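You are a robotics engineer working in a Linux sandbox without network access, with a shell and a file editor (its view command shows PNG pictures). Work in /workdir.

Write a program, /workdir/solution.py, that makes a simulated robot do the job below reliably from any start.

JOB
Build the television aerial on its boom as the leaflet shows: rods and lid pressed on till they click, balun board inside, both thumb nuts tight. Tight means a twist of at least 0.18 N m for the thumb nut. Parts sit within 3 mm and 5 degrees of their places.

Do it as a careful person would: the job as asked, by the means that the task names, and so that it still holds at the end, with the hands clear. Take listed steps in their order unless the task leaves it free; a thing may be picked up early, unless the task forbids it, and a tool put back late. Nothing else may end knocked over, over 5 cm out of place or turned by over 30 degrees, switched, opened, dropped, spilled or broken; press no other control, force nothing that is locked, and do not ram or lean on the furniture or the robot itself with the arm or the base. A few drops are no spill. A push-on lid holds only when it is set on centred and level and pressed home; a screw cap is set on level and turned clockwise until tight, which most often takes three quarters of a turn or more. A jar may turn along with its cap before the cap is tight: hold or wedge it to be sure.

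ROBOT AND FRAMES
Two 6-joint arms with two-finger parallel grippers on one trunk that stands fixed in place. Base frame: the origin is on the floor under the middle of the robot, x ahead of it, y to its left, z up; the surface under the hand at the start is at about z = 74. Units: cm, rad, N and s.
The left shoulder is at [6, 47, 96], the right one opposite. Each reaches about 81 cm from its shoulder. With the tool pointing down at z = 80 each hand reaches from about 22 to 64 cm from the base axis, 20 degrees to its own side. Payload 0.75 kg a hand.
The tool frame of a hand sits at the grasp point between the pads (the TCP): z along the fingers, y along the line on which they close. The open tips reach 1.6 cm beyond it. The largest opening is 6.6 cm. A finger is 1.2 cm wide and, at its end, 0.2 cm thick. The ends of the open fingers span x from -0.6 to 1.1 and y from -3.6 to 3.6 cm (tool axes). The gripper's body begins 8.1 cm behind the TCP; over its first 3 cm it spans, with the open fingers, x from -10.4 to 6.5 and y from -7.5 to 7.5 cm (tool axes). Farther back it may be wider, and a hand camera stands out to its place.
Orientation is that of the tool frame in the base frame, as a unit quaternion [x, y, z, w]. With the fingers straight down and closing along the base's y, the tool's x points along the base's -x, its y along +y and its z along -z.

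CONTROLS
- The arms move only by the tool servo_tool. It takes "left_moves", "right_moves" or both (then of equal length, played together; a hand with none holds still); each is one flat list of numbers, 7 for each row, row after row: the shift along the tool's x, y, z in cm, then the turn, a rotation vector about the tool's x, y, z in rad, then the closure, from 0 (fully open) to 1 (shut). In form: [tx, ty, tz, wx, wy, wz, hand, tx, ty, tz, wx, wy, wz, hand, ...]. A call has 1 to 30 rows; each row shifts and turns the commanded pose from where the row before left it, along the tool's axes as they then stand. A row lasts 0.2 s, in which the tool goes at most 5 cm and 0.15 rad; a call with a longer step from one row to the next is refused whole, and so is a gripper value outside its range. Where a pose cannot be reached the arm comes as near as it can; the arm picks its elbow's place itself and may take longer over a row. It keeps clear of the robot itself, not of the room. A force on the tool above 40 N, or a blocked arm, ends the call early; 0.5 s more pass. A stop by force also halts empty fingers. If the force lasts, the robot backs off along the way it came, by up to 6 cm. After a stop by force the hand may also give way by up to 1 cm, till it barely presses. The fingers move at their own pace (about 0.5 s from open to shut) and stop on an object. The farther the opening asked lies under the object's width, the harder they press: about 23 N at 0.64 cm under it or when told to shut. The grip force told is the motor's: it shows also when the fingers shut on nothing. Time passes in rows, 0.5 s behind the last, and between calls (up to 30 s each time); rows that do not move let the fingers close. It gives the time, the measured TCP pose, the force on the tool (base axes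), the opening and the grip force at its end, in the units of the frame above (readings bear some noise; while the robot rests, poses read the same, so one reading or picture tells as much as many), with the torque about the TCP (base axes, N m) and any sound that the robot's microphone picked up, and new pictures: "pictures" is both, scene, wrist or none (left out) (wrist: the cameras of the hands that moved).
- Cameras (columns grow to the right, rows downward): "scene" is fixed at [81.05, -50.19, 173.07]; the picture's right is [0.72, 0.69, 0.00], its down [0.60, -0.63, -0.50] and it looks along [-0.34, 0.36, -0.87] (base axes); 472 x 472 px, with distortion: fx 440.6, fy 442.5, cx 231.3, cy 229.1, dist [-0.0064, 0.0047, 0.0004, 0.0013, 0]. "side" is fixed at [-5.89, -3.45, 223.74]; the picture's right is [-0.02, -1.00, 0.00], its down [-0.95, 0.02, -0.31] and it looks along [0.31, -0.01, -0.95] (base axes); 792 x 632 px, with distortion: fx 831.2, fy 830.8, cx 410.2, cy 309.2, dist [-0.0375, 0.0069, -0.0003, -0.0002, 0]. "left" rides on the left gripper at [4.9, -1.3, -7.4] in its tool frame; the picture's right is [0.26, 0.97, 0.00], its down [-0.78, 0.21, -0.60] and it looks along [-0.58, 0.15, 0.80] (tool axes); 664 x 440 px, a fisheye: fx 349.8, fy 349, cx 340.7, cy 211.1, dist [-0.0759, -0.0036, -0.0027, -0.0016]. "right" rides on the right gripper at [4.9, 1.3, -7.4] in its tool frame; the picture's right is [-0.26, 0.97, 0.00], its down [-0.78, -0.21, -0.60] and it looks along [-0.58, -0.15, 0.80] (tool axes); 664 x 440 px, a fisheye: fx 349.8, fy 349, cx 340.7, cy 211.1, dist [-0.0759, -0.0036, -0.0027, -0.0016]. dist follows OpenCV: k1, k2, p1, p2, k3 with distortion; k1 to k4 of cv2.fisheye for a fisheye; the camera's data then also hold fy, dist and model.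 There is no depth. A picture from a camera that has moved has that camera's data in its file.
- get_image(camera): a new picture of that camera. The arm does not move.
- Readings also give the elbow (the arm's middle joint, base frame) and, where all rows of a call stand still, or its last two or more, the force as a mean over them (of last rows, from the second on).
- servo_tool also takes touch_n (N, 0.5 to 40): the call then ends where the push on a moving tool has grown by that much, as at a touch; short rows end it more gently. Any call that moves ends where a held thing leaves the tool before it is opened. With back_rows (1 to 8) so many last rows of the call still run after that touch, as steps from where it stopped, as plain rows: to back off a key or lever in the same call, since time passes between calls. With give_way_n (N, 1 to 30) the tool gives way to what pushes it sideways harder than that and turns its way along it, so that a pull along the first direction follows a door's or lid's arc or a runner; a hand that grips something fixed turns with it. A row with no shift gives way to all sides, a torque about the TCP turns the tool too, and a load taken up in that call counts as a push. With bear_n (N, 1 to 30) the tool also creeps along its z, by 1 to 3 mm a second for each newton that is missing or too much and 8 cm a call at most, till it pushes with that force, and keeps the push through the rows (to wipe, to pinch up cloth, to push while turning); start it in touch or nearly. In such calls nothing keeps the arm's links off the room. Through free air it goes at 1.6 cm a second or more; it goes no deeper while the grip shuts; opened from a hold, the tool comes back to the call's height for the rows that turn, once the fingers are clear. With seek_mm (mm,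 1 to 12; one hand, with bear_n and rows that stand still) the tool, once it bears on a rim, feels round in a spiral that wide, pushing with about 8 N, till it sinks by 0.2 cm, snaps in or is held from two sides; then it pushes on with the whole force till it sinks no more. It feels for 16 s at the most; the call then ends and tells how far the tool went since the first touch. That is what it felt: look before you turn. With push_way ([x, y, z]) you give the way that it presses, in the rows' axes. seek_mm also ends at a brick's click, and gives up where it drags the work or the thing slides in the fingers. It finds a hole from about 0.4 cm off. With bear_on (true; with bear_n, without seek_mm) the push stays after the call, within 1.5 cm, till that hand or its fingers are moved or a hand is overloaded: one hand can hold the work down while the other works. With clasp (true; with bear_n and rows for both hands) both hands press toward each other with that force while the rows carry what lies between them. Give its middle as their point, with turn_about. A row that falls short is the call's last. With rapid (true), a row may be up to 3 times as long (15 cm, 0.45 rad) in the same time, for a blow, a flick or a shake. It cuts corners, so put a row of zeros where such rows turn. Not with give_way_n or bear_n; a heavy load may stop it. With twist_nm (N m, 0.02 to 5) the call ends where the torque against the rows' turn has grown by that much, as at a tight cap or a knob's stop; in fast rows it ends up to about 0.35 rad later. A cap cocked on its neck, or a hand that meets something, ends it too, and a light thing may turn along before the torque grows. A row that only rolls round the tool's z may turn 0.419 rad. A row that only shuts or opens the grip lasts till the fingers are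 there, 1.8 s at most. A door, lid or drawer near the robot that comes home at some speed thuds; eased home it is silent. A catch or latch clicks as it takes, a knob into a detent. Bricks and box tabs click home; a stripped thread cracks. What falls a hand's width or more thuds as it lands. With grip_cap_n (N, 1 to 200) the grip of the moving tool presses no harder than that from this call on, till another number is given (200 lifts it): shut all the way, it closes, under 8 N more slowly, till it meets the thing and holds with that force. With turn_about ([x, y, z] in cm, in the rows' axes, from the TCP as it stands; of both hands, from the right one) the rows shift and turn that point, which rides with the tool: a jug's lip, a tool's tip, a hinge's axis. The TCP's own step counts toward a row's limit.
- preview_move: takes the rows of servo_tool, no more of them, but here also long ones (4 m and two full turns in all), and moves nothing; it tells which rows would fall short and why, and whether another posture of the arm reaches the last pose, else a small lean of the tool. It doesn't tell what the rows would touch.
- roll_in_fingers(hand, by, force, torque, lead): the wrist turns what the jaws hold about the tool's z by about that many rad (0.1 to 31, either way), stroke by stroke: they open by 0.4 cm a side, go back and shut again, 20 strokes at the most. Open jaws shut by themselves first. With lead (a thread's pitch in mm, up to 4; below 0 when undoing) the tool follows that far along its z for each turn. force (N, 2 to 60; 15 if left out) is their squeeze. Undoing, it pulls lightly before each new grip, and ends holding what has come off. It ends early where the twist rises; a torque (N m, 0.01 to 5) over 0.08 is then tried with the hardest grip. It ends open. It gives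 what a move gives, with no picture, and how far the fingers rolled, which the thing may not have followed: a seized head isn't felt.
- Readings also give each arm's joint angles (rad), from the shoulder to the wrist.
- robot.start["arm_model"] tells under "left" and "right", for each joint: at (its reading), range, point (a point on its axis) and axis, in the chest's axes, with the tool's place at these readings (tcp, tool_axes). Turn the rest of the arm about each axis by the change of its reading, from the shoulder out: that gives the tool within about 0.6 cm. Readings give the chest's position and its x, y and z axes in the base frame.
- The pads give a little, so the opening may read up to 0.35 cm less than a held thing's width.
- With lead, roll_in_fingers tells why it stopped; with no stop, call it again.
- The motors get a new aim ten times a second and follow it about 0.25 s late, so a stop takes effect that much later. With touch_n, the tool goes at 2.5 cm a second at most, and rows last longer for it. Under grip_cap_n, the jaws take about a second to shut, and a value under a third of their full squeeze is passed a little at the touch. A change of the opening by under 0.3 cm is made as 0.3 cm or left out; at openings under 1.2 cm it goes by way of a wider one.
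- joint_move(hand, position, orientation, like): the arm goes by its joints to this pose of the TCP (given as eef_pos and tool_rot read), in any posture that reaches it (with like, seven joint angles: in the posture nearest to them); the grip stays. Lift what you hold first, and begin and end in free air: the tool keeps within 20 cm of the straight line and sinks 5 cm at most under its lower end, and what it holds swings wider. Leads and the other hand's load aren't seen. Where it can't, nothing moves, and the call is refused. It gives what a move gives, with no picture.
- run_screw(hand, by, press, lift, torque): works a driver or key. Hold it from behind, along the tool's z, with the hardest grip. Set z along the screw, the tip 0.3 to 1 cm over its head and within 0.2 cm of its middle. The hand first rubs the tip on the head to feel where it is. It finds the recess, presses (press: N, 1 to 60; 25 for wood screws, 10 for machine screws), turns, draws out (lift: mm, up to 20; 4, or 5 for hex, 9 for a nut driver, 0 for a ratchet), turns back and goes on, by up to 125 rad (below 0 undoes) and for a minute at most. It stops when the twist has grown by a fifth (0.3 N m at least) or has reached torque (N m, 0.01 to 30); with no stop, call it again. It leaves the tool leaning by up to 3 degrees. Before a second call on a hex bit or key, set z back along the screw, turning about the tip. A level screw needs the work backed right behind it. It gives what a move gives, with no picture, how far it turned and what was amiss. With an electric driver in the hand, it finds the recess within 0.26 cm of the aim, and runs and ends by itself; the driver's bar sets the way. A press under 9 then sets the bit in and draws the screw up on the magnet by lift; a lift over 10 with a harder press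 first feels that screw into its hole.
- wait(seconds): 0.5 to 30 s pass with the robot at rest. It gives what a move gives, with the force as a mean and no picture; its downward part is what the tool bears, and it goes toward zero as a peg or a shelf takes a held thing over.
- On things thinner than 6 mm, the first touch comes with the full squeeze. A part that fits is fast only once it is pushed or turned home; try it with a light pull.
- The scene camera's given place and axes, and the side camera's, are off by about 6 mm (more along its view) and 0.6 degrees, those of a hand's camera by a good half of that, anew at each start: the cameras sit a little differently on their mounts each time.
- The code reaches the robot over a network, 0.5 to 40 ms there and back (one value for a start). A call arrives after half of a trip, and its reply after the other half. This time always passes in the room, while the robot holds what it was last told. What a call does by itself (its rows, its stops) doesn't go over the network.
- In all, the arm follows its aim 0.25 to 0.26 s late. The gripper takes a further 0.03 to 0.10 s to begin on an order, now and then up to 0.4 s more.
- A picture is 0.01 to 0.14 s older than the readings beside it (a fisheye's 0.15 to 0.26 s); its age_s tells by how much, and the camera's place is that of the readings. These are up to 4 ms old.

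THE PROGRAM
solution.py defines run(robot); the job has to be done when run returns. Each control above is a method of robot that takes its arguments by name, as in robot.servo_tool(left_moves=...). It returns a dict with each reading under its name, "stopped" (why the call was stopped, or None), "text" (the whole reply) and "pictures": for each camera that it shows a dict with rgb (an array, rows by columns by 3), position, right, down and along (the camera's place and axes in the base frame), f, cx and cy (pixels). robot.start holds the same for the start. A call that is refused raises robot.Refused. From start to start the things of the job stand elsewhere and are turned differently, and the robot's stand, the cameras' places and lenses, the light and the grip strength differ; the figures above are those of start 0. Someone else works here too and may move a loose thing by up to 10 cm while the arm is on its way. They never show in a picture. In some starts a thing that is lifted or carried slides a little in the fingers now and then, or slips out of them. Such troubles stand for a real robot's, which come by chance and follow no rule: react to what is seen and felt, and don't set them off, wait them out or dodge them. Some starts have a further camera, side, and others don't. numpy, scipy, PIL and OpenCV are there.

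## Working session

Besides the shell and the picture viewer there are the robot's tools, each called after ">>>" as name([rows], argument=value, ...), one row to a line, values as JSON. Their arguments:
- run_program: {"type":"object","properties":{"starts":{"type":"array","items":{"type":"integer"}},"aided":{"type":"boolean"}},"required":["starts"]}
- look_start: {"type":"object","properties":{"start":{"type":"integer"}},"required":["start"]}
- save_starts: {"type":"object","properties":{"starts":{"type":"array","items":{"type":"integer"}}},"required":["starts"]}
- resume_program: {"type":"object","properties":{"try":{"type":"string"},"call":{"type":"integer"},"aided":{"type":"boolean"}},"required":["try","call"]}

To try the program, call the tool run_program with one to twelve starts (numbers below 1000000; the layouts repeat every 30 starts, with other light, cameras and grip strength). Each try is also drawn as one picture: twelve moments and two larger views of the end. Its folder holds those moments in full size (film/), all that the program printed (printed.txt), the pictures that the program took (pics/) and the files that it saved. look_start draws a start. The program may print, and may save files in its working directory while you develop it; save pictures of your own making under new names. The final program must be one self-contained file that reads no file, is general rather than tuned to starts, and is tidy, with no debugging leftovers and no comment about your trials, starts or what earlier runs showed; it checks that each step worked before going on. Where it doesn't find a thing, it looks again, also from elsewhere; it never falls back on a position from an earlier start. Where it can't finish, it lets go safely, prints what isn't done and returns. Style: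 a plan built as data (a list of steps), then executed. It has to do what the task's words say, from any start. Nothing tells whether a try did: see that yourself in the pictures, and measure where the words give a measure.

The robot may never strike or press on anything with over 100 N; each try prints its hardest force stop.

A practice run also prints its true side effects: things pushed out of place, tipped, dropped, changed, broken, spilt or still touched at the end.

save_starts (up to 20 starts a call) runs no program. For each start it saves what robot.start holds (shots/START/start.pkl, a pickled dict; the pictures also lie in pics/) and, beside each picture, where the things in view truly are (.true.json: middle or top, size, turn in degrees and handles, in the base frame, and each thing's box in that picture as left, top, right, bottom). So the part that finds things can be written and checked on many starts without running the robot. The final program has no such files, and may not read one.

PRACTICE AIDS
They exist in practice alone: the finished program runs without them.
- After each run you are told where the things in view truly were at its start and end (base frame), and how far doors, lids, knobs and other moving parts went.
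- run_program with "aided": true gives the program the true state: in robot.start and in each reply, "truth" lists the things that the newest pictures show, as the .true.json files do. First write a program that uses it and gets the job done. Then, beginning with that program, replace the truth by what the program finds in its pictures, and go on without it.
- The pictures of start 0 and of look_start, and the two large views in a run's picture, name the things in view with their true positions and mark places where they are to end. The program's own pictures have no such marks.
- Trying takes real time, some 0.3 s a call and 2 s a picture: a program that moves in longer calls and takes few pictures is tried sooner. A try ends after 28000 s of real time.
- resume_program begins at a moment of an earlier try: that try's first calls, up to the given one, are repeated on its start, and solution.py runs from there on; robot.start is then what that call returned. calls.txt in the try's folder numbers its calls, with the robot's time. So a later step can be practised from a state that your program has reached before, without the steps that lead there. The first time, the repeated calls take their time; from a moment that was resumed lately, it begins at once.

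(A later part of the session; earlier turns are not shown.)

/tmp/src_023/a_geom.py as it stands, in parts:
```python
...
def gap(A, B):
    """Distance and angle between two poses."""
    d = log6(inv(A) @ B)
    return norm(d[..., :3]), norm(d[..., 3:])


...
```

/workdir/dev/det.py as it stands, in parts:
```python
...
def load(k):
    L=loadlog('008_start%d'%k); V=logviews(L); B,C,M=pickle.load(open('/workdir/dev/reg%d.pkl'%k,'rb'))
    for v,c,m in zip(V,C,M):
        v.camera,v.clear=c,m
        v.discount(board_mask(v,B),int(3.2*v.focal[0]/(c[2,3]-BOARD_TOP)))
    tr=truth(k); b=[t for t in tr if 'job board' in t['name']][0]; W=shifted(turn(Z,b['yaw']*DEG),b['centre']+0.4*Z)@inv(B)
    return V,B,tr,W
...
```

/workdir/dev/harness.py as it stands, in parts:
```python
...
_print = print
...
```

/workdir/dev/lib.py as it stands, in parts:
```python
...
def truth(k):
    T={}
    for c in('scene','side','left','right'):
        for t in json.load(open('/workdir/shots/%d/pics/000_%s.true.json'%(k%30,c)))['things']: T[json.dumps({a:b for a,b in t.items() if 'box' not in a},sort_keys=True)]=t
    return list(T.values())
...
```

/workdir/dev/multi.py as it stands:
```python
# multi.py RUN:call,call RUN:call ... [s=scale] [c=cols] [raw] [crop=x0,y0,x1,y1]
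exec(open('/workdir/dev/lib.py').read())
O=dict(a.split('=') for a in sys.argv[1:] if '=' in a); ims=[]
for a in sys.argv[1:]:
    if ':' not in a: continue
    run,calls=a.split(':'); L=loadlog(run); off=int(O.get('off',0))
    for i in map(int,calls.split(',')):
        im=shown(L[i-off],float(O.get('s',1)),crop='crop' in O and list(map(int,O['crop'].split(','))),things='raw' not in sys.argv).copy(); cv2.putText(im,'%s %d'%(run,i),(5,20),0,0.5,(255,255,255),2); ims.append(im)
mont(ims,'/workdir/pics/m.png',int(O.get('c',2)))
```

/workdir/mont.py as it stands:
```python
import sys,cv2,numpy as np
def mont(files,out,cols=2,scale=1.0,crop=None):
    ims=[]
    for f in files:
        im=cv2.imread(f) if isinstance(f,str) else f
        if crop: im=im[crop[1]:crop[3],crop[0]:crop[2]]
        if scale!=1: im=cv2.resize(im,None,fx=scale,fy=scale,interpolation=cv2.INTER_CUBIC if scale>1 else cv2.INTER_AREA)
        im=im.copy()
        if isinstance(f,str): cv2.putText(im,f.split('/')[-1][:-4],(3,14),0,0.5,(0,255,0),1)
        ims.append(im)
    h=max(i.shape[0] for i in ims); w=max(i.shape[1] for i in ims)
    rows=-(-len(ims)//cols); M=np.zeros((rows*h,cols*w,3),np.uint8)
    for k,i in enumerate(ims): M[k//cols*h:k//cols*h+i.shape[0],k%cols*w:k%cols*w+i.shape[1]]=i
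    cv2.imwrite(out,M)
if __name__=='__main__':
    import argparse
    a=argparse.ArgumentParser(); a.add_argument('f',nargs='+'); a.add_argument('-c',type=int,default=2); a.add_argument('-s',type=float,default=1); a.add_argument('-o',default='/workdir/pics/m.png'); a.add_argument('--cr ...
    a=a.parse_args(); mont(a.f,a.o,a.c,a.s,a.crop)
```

>>> run_program(starts=[60,31,38,45,53], aided=true)

```text
start 60: the program ran to its end; ended at 1492 s after 772 calls; force stops 0; side effects: none; picture: runs/027_start60/film.png
truly, at the start (base frame, cm): dipole middle [55.0, 36.2, 76.2], turned 119.0 degrees; balun board middle [37.0, 32.7, 75.9], turned 122.0 degrees; reflector grid middle [49.0, -37.3, 80.2], turned -90.0 degrees; short director rod middle [34.0, 10.0, 75.7], turned 65.0 degrees; short director rod middle [31.9, -9.2, 75.7], turned -96.0 degrees; short director rod middle [33.6, -24.9, 75.7], turned 88.0 degrees; short director rod middle [33.7, -45.4, 75.7], turned -176.0 degrees; long director rod middle [60.9, 16.0, 75.7], turned -5.0 degrees; long director rod middle [57.7, -2.7, 75.7], turned 143.0 degrees; long director rod middle [59.7, -18.5, 76.3], turned 0.0 degrees; long director rod middle [56.7, -47.1, 75.7], turned 77.0 degrees; dipole lid middle [34.2, 23.5, 76.1], turned 21.0 degrees; thumb nut middle [32.1, -5.1, 76.1], turned -141.0 degrees; thumb nut middle [33.8, -13.5, 76.1], turned 64.0 degrees; aerial boom middle [46.0, -2.5, 80.0], turned -90.0 degrees; blue job board middle [46.0, -2.5, 74.4], turned -90.0 degrees
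truly, at the end (base frame, cm): dipole middle [46.0, -16.5, 83.7], turned -90.0 degrees; balun board middle [46.0, -15.0, 85.2], turned -90.0 degrees; reflector grid middle [46.0, -26.0, 83.5], turned -90.0 degrees; short director rod middle [46.0, 9.2, 83.9], turned -90.0 degrees; short director rod middle [46.0, 23.0, 83.9], turned 90.0 degrees; short director rod middle [46.0, 18.4, 83.9], turned 90.0 degrees; short director rod middle [46.0, 13.8, 83.9], turned 90.0 degrees; long director rod middle [46.0, 4.6, 83.9], turned 90.0 degrees; long director rod middle [46.0, -4.6, 83.9], turned 90.0 degrees; long director rod middle [46.0, -9.2, 83.9], turned 90.0 degrees; long director rod middle [46.0, 0.0, 83.9], turned 90.0 degrees; dipole lid middle [46.0, -14.9, 85.7], turned -90.0 degrees; thumb nut middle [46.0, -19.5, 85.8], turned -47.0 degrees; thumb nut middle [45.9, -28.2, 85.8], turned 53.0 degrees
truly, parts that move: brown mailer right inner wall turns from 90 (shut) to 0 (open) degrees: 0 at the start, 0 to 0 on the way, 0 at the end

start 31: the program ran to its end; ended at 1519 s after 785 calls; force stops 0; side effects: none; picture: runs/027_start31/film.png
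truly, at the start (base frame, cm): dipole middle [50.5, 36.9, 76.2], turned -90.0 degrees; balun board middle [35.0, 33.8, 75.9], turned -96.0 degrees; reflector grid middle [49.0, -32.3, 80.2], turned -90.0 degrees; short director rod middle [30.8, 17.3, 75.7], turned 46.0 degrees; short director rod middle [27.5, 3.7, 75.3], turned -180.0 degrees; short director rod middle [38.1, -5.3, 75.7], turned 177.0 degrees; short director rod middle [34.8, -41.9, 75.7], turned -90.0 degrees; long director rod middle [61.0, 21.4, 75.7], turned -8.0 degrees; long director rod middle [59.7, 4.5, 76.3], turned 0.0 degrees; long director rod middle [54.2, -4.6, 75.7], turned -176.0 degrees; long director rod middle [50.5, -41.8, 75.7], turned 82.0 degrees; dipole lid middle [29.3, 27.2, 76.1], turned 90.0 degrees; thumb nut middle [29.8, -29.2, 76.1], turned 97.0 degrees; thumb nut middle [39.0, -21.9, 76.1], turned -71.0 degrees; aerial boom middle [46.0, 2.5, 80.0], turned -90.0 degrees; blue job board middle [46.0, 2.5, 74.4], turned -90.0 degrees
truly, at the end (base frame, cm): dipole middle [46.0, -11.6, 83.7], turned -90.0 degrees; reflector grid middle [46.0, -20.9, 83.5], turned -90.0 degrees; short director rod middle [46.0, 14.2, 83.9], turned 90.0 degrees; short director rod middle [46.0, 28.0, 83.9], turned 90.0 degrees; short director rod middle [46.0, 23.4, 83.9], turned 90.0 degrees; short director rod middle [46.0, 18.8, 83.9], turned 90.0 degrees; long director rod middle [46.0, 5.0, 83.9], turned 90.0 degrees; long director rod middle [46.0, 9.6, 83.9], turned 90.0 degrees; long director rod middle [46.0, 0.4, 83.9], turned 90.0 degrees; long director rod middle [46.0, -4.2, 83.9], turned 90.0 degrees; dipole lid middle [46.1, -10.0, 85.7], turned 90.0 degrees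; thumb nut middle [46.0, -23.2, 85.8], turned 54.0 degrees; thumb nut middle [46.0, -14.5, 85.8], turned 71.0 degrees

start 38: the program ran to its end; ended at 1399 s after 745 calls; force stops 0; side effects: none; picture: runs/027_start38/film.png
truly, at the start (base frame, cm): dipole middle [60.9, 34.5, 76.2], turned 79.0 degrees; balun board middle [37.4, 10.8, 75.9], turned -18.0 degrees; reflector grid middle [49.0, -37.3, 80.2], turned -90.0 degrees; short director rod middle [32.3, 16.5, 76.3], turned 0.0 degrees; short director rod middle [32.3, 0.0, 76.3], turned 0.0 degrees; short director rod middle [32.2, -29.2, 75.7], turned -4.0 degrees; short director rod middle [37.5, -43.0, 76.3], turned 90.0 degrees; long director rod middle [59.7, 17.5, 76.3], turned 0.0 degrees; long director rod middle [57.5, -7.9, 75.7], turned -37.0 degrees; long director rod middle [59.6, -27.5, 75.7], turned -83.0 degrees; long director rod middle [54.0, -43.0, 76.3], turned 90.0 degrees; dipole lid middle [32.8, 32.6, 76.1], turned 47.0 degrees; thumb nut middle [55.1, -47.4, 76.1], turned -51.0 degrees; thumb nut middle [37.1, -22.1, 76.1], turned 153.0 degrees; aerial boom middle [46.0, -2.5, 80.0], turned -90.0 degrees; blue job board middle [46.0, -2.5, 74.4], turned -90.0 degrees
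truly, at the end (base frame, cm): dipole middle [46.0, -16.5, 83.7], turned -90.0 degrees; balun board middle [46.0, -15.0, 85.2], turned 90.0 degrees; reflector grid middle [46.0, -26.0, 83.5], turned -90.0 degrees; short director rod middle [46.0, 18.4, 83.9], turned 90.0 degrees; short director rod middle [46.0, 23.0, 83.9], turned 90.0 degrees; short director rod middle [46.0, 9.2, 83.9], turned 90.0 degrees; short director rod middle [46.0, 13.8, 83.9], turned -90.0 degrees; long director rod middle [46.0, 4.6, 83.9], turned 90.0 degrees; long director rod middle [46.0, 0.0, 83.9], turned 90.0 degrees; long director rod middle [46.0, -4.6, 83.9], turned 90.0 degrees; long director rod middle [46.0, -9.2, 83.9], turned -90.0 degrees; dipole lid middle [46.0, -14.9, 85.7], turned -90.0 degrees; thumb nut middle [46.0, -28.2, 85.8], turned 82.0 degrees; thumb nut middle [46.0, -19.5, 85.8], turned 86.0 degrees
truly, parts that move: brown mailer right inner wall turns from 90 (shut) to 0 (open) degrees: 0 at the start, 0 to 0 on the way, 0 at the end

start 45: the program ran to its end; ended at 1485 s after 787 calls; force stops 0; side effects: none; picture: runs/027_start45/film.png
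truly, at the start (base frame, cm): dipole middle [59.5, 37.6, 76.2], turned -92.0 degrees; balun board middle [43.7, 39.9, 75.9], turned 90.0 degrees; reflector grid middle [49.0, -32.3, 80.2], turned -90.0 degrees; short director rod middle [33.9, 15.7, 75.7], turned 105.0 degrees; short director rod middle [26.7, 3.2, 75.5], turned -176.0 degrees; short director rod middle [27.6, -18.6, 75.3], turned -180.0 degrees; short director rod middle [37.5, -38.0, 76.3], turned 90.0 degrees; long director rod middle [68.1, 28.9, 75.0], turned -20.0 degrees; long director rod middle [59.7, 4.5, 76.3], turned 0.0 degrees; long director rod middle [57.6, -17.4, 75.7], turned 36.0 degrees; long director rod middle [59.3, -44.7, 75.5], turned -96.0 degrees; dipole lid middle [31.4, 36.5, 76.1], turned 80.0 degrees; thumb nut middle [36.2, 4.5, 76.1], turned 178.0 degrees; thumb nut middle [28.1, -41.8, 75.5], turned -154.0 degrees; aerial boom middle [46.0, 2.5, 80.0], turned -90.0 degrees; blue job board middle [46.0, 2.5, 74.4], turned -90.0 degrees
truly, at the end (base frame, cm): dipole middle [46.1, -11.5, 83.7], turned -90.0 degrees; balun board middle [46.1, -10.0, 85.2], turned 90.0 degrees; reflector grid middle [46.0, -21.0, 83.5], turned -90.0 degrees; short director rod middle [46.0, 23.4, 83.9], turned 90.0 degrees; short director rod middle [46.0, 18.8, 83.9], turned 90.0 degrees; short director rod middle [46.0, 14.2, 83.9], turned 90.0 degrees; short director rod middle [46.0, 28.0, 83.9], turned -90.0 degrees; long director rod middle [46.0, 0.4, 83.9], turned 90.0 degrees; long director rod middle [46.0, 9.6, 83.9], turned 90.0 degrees; long director rod middle [46.0, -4.2, 83.9], turned 90.0 degrees; long director rod middle [46.0, 5.0, 83.9], turned 90.0 degrees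; dipole lid middle [46.1, -9.9, 85.7], turned -90.0 degrees; thumb nut middle [46.0, -14.5, 85.8], turned 41.0 degrees; thumb nut middle [46.0, -23.2, 85.8], turned 54.0 degrees

start 53: the program ran to its end; ended at 1598 s after 782 calls; force stops 0; side effects: none; picture: runs/027_start53/film.png
truly, at the start (base frame, cm): dipole middle [50.5, 36.9, 76.2], turned -90.0 degrees; balun board middle [28.4, 41.0, 75.7], turned 15.0 degrees; reflector grid middle [49.0, -32.3, 80.2], turned -90.0 degrees; short director rod middle [34.4, 13.8, 75.7], turned -48.0 degrees; short director rod middle [34.0, -2.3, 75.7], turned -45.0 degrees; short director rod middle [33.6, -18.8, 75.7], turned -54.0 degrees; short director rod middle [41.5, -44.1, 75.3], turned -90.0 degrees; long director rod middle [59.7, 22.5, 76.3], turned 0.0 degrees; long director rod middle [55.8, 2.7, 75.7], turned -34.0 degrees; long director rod middle [57.5, -13.7, 75.7], turned -3.0 degrees; long director rod middle [54.0, -38.0, 76.3], turned 90.0 degrees; dipole lid middle [38.0, 23.9, 76.1], turned 175.0 degrees; thumb nut middle [30.1, -44.4, 75.4], turned -85.0 degrees; thumb nut middle [27.2, -36.2, 75.4], turned 166.0 degrees; aerial boom middle [46.0, 2.5, 80.0], turned -90.0 degrees; blue job board middle [46.0, 2.5, 74.4], turned -90.0 degrees
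truly, at the end (base frame, cm): dipole middle [45.9, -11.6, 83.7], turned -90.0 degrees; balun board middle [45.9, -10.0, 85.2], turned -90.0 degrees; reflector grid middle [45.9, -21.0, 83.5], turned -90.0 degrees; short director rod middle [46.1, 28.0, 83.9], turned 90.0 degrees; short director rod middle [46.0, 23.4, 83.9], turned 90.0 degrees; short director rod middle [46.0, 18.8, 83.9], turned 90.0 degrees; short director rod middle [46.0, 14.2, 83.9], turned 90.0 degrees; long director rod middle [46.0, 9.6, 83.9], turned 90.0 degrees; long director rod middle [46.0, 5.0, 83.9], turned 90.0 degrees; long director rod middle [46.0, 0.4, 83.9], turned 90.0 degrees; long director rod middle [45.9, -4.2, 83.9], turned -90.0 degrees; dipole lid middle [45.9, -10.0, 85.7], turned 90.0 degrees; thumb nut middle [45.9, -23.2, 85.8], turned 42.0 degrees; thumb nut middle [45.9, -14.5, 85.8], turned 53.0 degrees
```

```bash
cd /workdir; cat dev/sum.sh; sh dev/sum.sh 027 40; grep -h -A1 'stroke stop' runs/027_*/trace.txt | grep -v '^--' | cut -c1-120
```

```text
for d in /workdir/runs/$1*; do echo "== $(basename $d) picks $(grep -c PICK $d/trace.txt) caught $(grep -c CAUGHT $d/trace.txt) press $(grep -c 'press [0-9]' $d/trace.txt)"; grep -v "PICK\|  hold \[\|  exact True\|  reg\|gate [0-9]\|CAUGHT\|press [0-9]\|FITTED\|SOUND heard snap\|calibrated\|sweep\|STOP.*twist\|stroke stop" $d/trace.txt | cut -c1-160 | awk '!/stock/ || NR>1' | head -${2:-14}; done
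== 027_start31 picks 37 caught 3 press 24
373 761 press on the four long rods: the long rod lies differently
524 1061 STOP stopped in row 11 (right hand): the torque grew by the amount asked; the commanded pose is now the measured one
535 1071 twists True 0.07 [-0.03  0.04  0.16  0.15  0.22  0.23  0.34  0.25]
590 1172 lay the balun board in: the balun board does not go on
618 1225 press on the lid: the lid lies differently
764 1496 STOP stopped in row 16 (right hand): the torque grew by the amount asked; the commanded pose is now the measured one
781 1510 twists True 0.06 [0.26 0.27 0.24 0.18 0.13 0.22 0.25 0.36]
== 027_start38 picks 32 caught 0 press 26
111 255 stock 14
380 723 STOP stopped in row 8 (left hand): the held thing left the tool; the commanded pose is now the measured one
380 723 set the dipole on its stud: stopped in row 8 (left hand): the held thing left the tool; the commanded pose is now the measured one
387 737 stock 14
530 1023 STOP stopped in row 18 (right hand): the torque grew by the amount asked; the commanded pose is now the measured one
540 1033 twists True 0.07 [-0.04  0.   -0.02  0.16  0.18  0.25  0.28  0.31]
724 1376 STOP stopped in row 16 (right hand): the torque grew by the amount asked; the commanded pose is now the measured one
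741 1391 twists True 0.08 [0.26 0.27 0.21 0.24 0.14 0.21 0.32 0.38]
== 027_start45 picks 36 caught 0 press 25
570 1107 STOP stopped in row 11 (right hand): the torque grew by the amount asked; the commanded pose is now the measured one
579 1115 twists True 0.07 [-0.01 -0.02  0.03  0.15  0.22  0.25  0.28  0.34]
768 1463 STOP stopped in row 16 (right hand): the torque grew by the amount asked; the commanded pose is now the measured one
783 1476 twists True 0.07 [0.22 0.23 0.22 0.15 0.16 0.22 0.32 0.31]
== 027_start53 picks 40 caught 0 press 26
36 124   exact False [0.0 0.0 0.0|0.0 0.0 0.0] sup 0.09 fill 0.00 n 68
36 124 press on the four short rods: the long rod is not where it lay
41 140 stock 14
107 272 press on the four short rods: the short rod has slid too far in the fingers
167 384 press on the four short rods: the short rod has slid too far in the fingers
356 725   exact False [0.0 0.0 0.0|0.0 0.0 0.0] sup 0.00 fill 0.00 n 0
356 725 press on the four long rods: the long rod is not where it lay
361 740 stock 14
363 763   exact False [0.0 0.0 0.0|0.0 0.0 0.0] sup 0.00 fill 0.00 n 0
363 763 press on the four long rods: the long rod is not where it lay
368 779 stock 14
370 803   exact False [0.0 0.0 0.0|0.0 0.0 0.0] sup 0.00 fill 0.00 n 0
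370 803 press on the four long rods: the long rod is not where it lay
375 819 stock 14
545 1185 STOP stopped in row 18 (right hand): the torque grew by the amount asked; the commanded pose is now the measured one
558 1196 twists True 0.06 [-0.02 -0.02  0.14  0.2   0.24  0.27  0.28  0.34]
666 1386 tighten the reflector's thumb nut: the thumb nut lies differently
676 1410 tighten the reflector's thumb nut: the thumb nut has slid too far in the fingers
768 1580 STOP stopped in row 17 (right hand): the torque grew by the amount asked; the commanded pose is now the measured one
778 1589 twists True 0.05 [ 0.   -0.03  0.   -0.02  0.17  0.15  0.27  0.35]
== 027_start60 picks 34 caught 1 press 25
218 459 STOP stopped in row 8 (left hand): the held thing left the tool; the commanded pose is now the measured one
218 459 SOUND heard thud
218 459 press on the four short rods: stopped in row 8 (left hand): the held thing left the tool; the commanded pose is now the measured one
226 474 stock 13
231 486 stock 13
236 499 stock 13
240 510 stock 13
245 522 stock 13
249 533 stock 14
483 967 STOP stopped in row 27 (left hand): the held thing left the tool; the commanded pose is now the measured one
483 967 SOUND heard thud
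483 967 tighten the dipole's thumb nut: stopped in row 27 (left hand): the held thing left the tool; the commanded pose is now the measured one
490 983 stock 14
550 1110 STOP stopped in row 10 (right hand): the torque grew by the amount asked; the commanded pose is now the measured one
566 1123 twists True 0.06 [0.23 0.14 0.16 0.19 0.25 0.25 0.29 0.32]
677 1329 tighten the reflector's thumb nut: the thumb nut has slid too far in the fingers
750 1468 STOP stopped in row 16 (right hand): the torque grew by the amount asked; the commanded pose is now the measured one
768 1484 twists True 0.07 [0.19 0.18 0.13 0.16 0.2  0.26 0.3  0.3 ]
524 1061 stroke stop True 40 0.2
535 1071 twists True 0.07 [-0.03  0.04  0.16  0.15  0.22  0.23  0.34  0.25]
764 1496 stroke stop True 37 0.19
781 1510 twists True 0.06 [0.26 0.27 0.24 0.18 0.13 0.22 0.25 0.36]
530 1023 stroke stop True 38 0.16
540 1033 twists True 0.07 [-0.04  0.   -0.02  0.16  0.18  0.25  0.28  0.31]
724 1376 stroke stop True 37 0.21
741 1391 twists True 0.08 [0.26 0.27 0.21 0.24 0.14 0.21 0.32 0.38]
570 1107 stroke stop True 40 0.17
579 1115 twists True 0.07 [-0.01 -0.02  0.03  0.15  0.22  0.25  0.28  0.34]
768 1463 stroke stop True 37 0.2
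783 1476 twists True 0.07 [0.22 0.23 0.22 0.15 0.16 0.22 0.32 0.31]
545 1185 stroke stop True 38 0.14
558 1196 twists True 0.06 [-0.02 -0.02  0.14  0.2   0.24  0.27  0.28  0.34]
768 1580 stroke stop True 37 0.21
778 1589 twists True 0.05 [ 0.   -0.03  0.   -0.02  0.17  0.15  0.27  0.35]
550 1110 stroke stop True 40 0.16
566 1123 twists True 0.06 [0.23 0.14 0.16 0.19 0.25 0.25 0.29 0.32]
750 1468 stroke stop True 37 0.2
768 1484 twists True 0.07 [0.19 0.18 0.13 0.16 0.2  0.26 0.3  0.3 ]
```

```bash
cd /workdir && export OMP_NUM_THREADS=1; awk '$1>=350 && $1<=400' runs/027_start53/trace.txt | cut -c1-130; awk '$1>=556 && $1<=620' runs/027_start31/trace.txt | cut -c1-130; python3 dev/multi.py 027_start53:356,370 027_start31:574,581 s=1
```

```text
353 708 FITTED [0.2 -0.3 0.7|0.1 1.1 -0.1] [  0.95 144.09   0.85]
353 708 PICK long rod right at [54. -3.] lean 17 17 w 0.8 to [ 36. -18.  76.]
356 725   exact False [0.0 0.0 0.0|0.0 0.0 0.0] sup 0.00 fill 0.00 n 0
356 725 press on the four long rods: the long rod is not where it lay
361 740 stock 14
361 740 PICK long rod right at [54. -3.] lean 17 17 w 0.8 to [ 36. -18.  76.]
363 763   exact False [0.0 0.0 0.0|0.0 0.0 0.0] sup 0.00 fill 0.00 n 0
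363 763 press on the four long rods: the long rod is not where it lay
368 779 stock 14
368 779 PICK long rod right at [54. -3.] lean 17 17 w 0.8 to [ 36. -18.  76.]
370 803   exact False [0.0 0.0 0.0|0.0 0.0 0.0] sup 0.00 fill 0.00 n 0
370 803 press on the four long rods: the long rod is not where it lay
375 819 stock 14
375 819 PICK long rod right at [54. -3.] lean 17 17 w 0.8 to [ 36. -18.  76.]
377 842   exact True [-0.6 -0.8 -0.1|0.2 0.7 -0.2] sup 0.00 fill 0.00 n 0
385 859   hold [1.1 -0.0 -0.0|-0.1 0.4 0.4] sup 0.91 fill 0.93 n 57 w 0.64
389 864 PICK long rod right at [ 36. -18.] lean 49 39 w 2.6 to [ 39. -40.  75.]
391 871   exact True [1.2 0.9 -2.5|0.0 0.3 0.2] sup 0.68 fill 0.88 n 183
400 886   hold [0.2 0.2 -0.6|0.1 0.8 -0.1] sup 0.91 fill 0.94 n 184 w 2.51
561 1126   hold [0.1 0.0 -0.1|-0.2 -0.2 0.4] sup 0.89 fill 0.81 n 120 w 2.48
573 1143 CAUGHT 12 [-2.1 0.9 10.1|0.6 0.9 0.4] [5.6 4.9 1.5]
575 1145   hold [0.1 0.0 -0.3|-0.1 -0.1 0.1] sup 0.93 fill 0.84 n 121 w 2.48
581 1157 CAUGHT 6 [-2.0 0.8 10.2|0.4 0.4 0.2] [3.8 3.2 2.9]
583 1159   hold [0.0 0.0 -0.0|-0.1 -0.2 0.1] sup 0.95 fill 0.84 n 121 w 2.48
589 1171 CAUGHT 6 [-2.2 2.0 10.2|0.6 0.5 0.0] [5.7 5.4 2.4]
590 1172 lay the balun board in: the balun board does not go on
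591 1173   hold [0.0 -0.0 -0.1|-0.0 -0.2 -0.1] sup 0.97 fill 0.84 n 121 w 2.48
593 1179   hold [0.1 0.0 0.1|0.0 0.2 0.0] sup 0.95 fill 0.86 n 121 w 2.48
598 1185 PICK balun board right at [ 36. -21.] lean 0 0 w 2.6 to [ 45. -11.  84.]
600 1194   exact True [-0.3 -0.6 -0.6|-0.1 -0.3 0.5] sup 0.92 fill 0.87 n 100
606 1205   hold [-0.1 0.0 0.3|-0.0 0.2 -0.0] sup 0.95 fill 0.89 n 119 w 2.48
610 1210 gate 4 [-0.9 -0.7 4.6|0.1 0.1 -0.1] [-0.2 -1.1  0.7]
612 1212 press 2 [-0.3 0.3 0.6|0.2 0.2 -0.1] [-0.39, -0.01, 3.79]
615 1215 FITTED [-0.5 0.0 0.9|-0.5 0.0 -0.1] [ 0.94 71.48  0.8 ]
615 1215 PICK lid left at [33. 44.] lean 39 50 w 5.8 to [35. 39. 75.]
618 1225   exact True [1.0 -0.4 24.1|-0.1 -179.1 0.3] sup 0.65 fill 0.90 n 196
618 1225 press on the lid: the lid lies differently
618 1225 PICK lid left at [33. 41.] lean 39 50 w 5.8 to [35. 42. 75.]Traceback (most recent call last):
  File "/workdir/dev/multi.py", line 8, in <module>
    im=shown(L[i-off],float(O.get('s',1)),crop='crop' in O and list(map(int,O['crop'].split(','))),things='raw' not in sys.argv).copy(); cv2.putText(im,'%s %d'%(run,i),(5,20),0,0.5,(255,255,255),2); ims.append(im)
       ~~~~~^^^^^^^^^^^^^^^^^^^^^^^^^^^^^^^^^^^^^^^^^^^^^^^^^^^^^^^^^^^^^^^^^^^^^^^^^^^^^^^^^^^^^^^^^^^^^^^^^^^^^^^^^^^^^^^^^^^^
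  File "<string>", line 49, in shown
IndexError: list index out of range
```

```bash
cd /workdir && export OMP_NUM_THREADS=1; python3 dev/multi.py 027_start53:356,377 027_start31:561,575,583,618 s=1 c=3
```

```text
(no output)
```

View /workdir/pics/m.png

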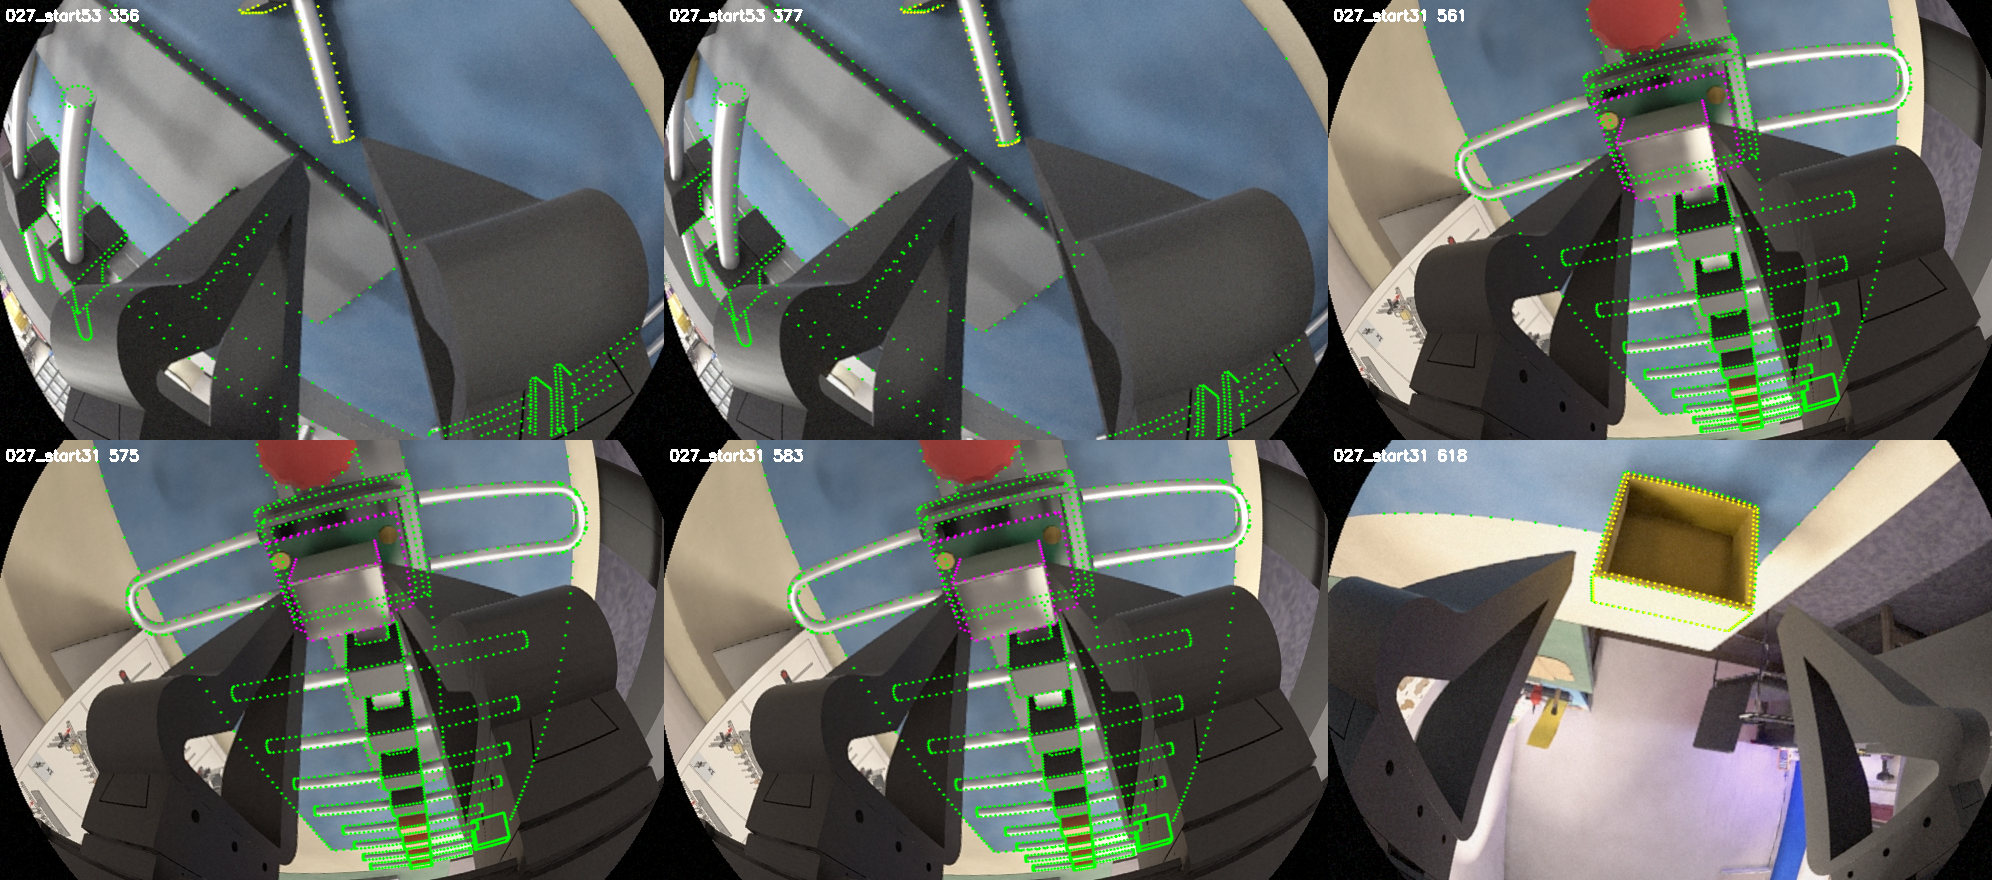

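```bash
cd /workdir && export OMP_NUM_THREADS=1; grep -A4 'PICK lid' runs/027_start31/trace.txt | cut -c1-130 | head -40; python3 - <<'E'
exec(open('/workdir/dev/lib.py').read())
L=pickle.load(open('/workdir/runs/027_start31/log.pkl','rb')); last=None
for i,e in enumerate(L):
    for n in e['notes']:
        if 'things' in n:
            T=[T for k,T in n['things'] if k=='lid']
            if T and (last is None or gap(T[0],last)[0]>.3): last=T[0]; _print(i,last[:3,3],last[2,:3])
E
awk '$1>=205 && $1<=262' runs/027_start60/trace.txt | cut -c1-130
```

```text
34 91 PICK lid left at [28. 26.] lean 38 50 w 5.8 to [33. 44. 77.]
36 125   exact True [-1.1 -1.3 1.6|-2.9 3.1 0.1] sup 0.75 fill 0.83 n 184
44 141   hold [0.3 0.1 -0.7|-0.2 1.3 0.0] sup 0.85 fill 0.84 n 228 w 5.68
47 145 PICK thumb nut right at [ 38. -25.] lean 19 19 w 2.56 to [35.  7. 76.]
50 177   exact True [-0.9 -2.8 0.8|-0.2 -0.5 0.1] sup 0.89 fill 0.97 n 54
--
615 1215 PICK lid left at [33. 44.] lean 39 50 w 5.8 to [35. 39. 75.]
618 1225   exact True [1.0 -0.4 24.1|-0.1 -179.1 0.3] sup 0.65 fill 0.90 n 196
618 1225 press on the lid: the lid lies differently
618 1225 PICK lid left at [33. 41.] lean 39 50 w 5.8 to [35. 42. 75.]
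621 1238   exact True [0.9 0.3 -3.2|-0.4 -2.1 -0.1] sup 1.00 fill 0.99 n 117
627 1250   hold [0.0 0.1 -0.7|-0.0 0.5 -0.1] sup 0.99 fill 0.92 n 162 w 5.71
631 1255 PICK lid left at [34. 42.] lean 0 0 w 5.8 to [32.  2. 75.]
633 1260   exact True [0.5 1.2 -0.3|0.3 0.3 -0.1] sup 1.00 fill 0.96 n 118
639 1272   hold [0.5 0.0 0.4|0.2 0.2 0.1] sup 0.99 fill 0.86 n 161 w 5.68
644 1278 PICK lid right at [32.  1.] lean 0 0 w 5.8 to [ 45. -11.  84.]
647 1288   exact True [-0.2 -1.2 -1.2|-0.1 0.5 -0.2] sup 0.99 fill 0.99 n 114
656 1304   hold [-0.6 0.1 0.1|-0.1 -0.3 0.0] sup 0.99 fill 0.98 n 155 w 5.68
660 1308 gate 4 [0.0 0.6 1.9|-0.1 -0.3 -0.1] [ 0.5 -1.2  2.2]
661 1310 SOUND heard snap
36 [28.36 26.36 77.49] [-0.02 -0.05 -1.  ]
44 [32.71 43.71 79.32] [-1.   -0.    0.02]
50 [33.01 43.66 77.3 ] [-1.  0.  0.]
621 [32.97 41.26 77.2 ] [ 1.   -0.    0.02]
627 [34.19 42.26 76.9 ] [-0.01  0.    1.  ]
633 [34.48 42.01 74.8 ] [0. 0. 1.]
639 [31.37  1.76 76.99] [-0. -0.  1.]
647 [31.59  1.48 74.8 ] [0. 0. 1.]
656 [ 44.95 -10.85  86.11] [0. 0. 1.]
665 [ 45.  -11.   84.4] [0. 0. 1.]
207 439   hold [-0.9 0.2 1.2|0.2 -1.3 -0.1] sup 0.91 fill 0.91 n 122 w 2.53
210 444 PICK short rod left at [35.  9.] lean 0 0 w 1.8 to [46. 10. 82.]
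212 450   exact True [-1.8 -0.3 -1.2|0.1 0.3 1.7] sup 0.90 fill 0.95 n 115
218 459 STOP stopped in row 8 (left hand): the held thing left the tool; the commanded pose is now the measured one
218 459 SOUND heard thud
218 459 press on the four short rods: stopped in row 8 (left hand): the held thing left the tool; the commanded pose is now the me
226 474 stock 13
231 486 stock 13
236 499 stock 13
240 510 stock 13
245 522 stock 13
249 533 stock 14
249 533 PICK short rod left at [35.  9.] lean 10 9 w 1.8 to [46. 10. 82.]
251 541   exact True [0.5 -1.0 -1.4|-0.1 0.1 0.5] sup 0.91 fill 0.93 n 116
257 552   hold [-0.8 0.1 0.5|-0.1 -0.0 0.3] sup 0.85 fill 0.93 n 132 w 1.69
262 556 gate 5 [1.6 0.3 8.4|0.4 -0.1 -0.0] [ 0.2 -0.5  0.4]
```

```bash
cd /workdir && export OMP_NUM_THREADS=1; python3 - <<'E'
exec(open('/workdir/dev/lib.py').read())
_print([t for t in truth(1) if 'lid' in t['name']][:1])
_print([(k,t.get('tilt')) for k in range(30) for t in truth(k)[:] if 'lid' in t['name'] and t.get('tilt')])
E
python3 dev/multi.py 027_start31:36,44 027_start60:218,226,249 s=1.2 c=2 2>&1 | tail -1; python3 dev/multi.py 027_start31:36,44 027_start60:222,226,245,249 raw s=1 c=3 2>&1 | tail -1; sed -n 219,252p runs/027_start60/calls.txt | cut -c1-100 | grep -n pictures
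```

```text
[{'name': 'dipole lid', 'centre': [29.3, 27.2, 76.1], 'size': [5.0, 5.8, 2.6], 'yaw': 90.0, 'tilt': 0, 'foot_top_z': [74.8, 77.4], 'box': [600, -38, 660, 44]}]
[(2, 12), (16, 11), (19, 15), (20, 12), (22, 12), (24, 10), (28, 15), (29, 10)]
IndexError: list index out of range
IndexError: list index out of range
```

```bash
cd /workdir && export OMP_NUM_THREADS=1; python3 - <<'E'
exec(open('/workdir/dev/lib.py').read())
L=pickle.load(open('/workdir/runs/027_start60/log.pkl','rb')); _print([i for i in range(215,255) if L[i]['r'].get('pictures')])
E
python3 dev/multi.py 027_start31:36,44 027_start60:226,251 s=1.2 c=2 2>&1 | tail -1
```

```text
[224, 226, 229, 231, 234, 236, 238, 240, 243, 245, 247, 249, 251]
```

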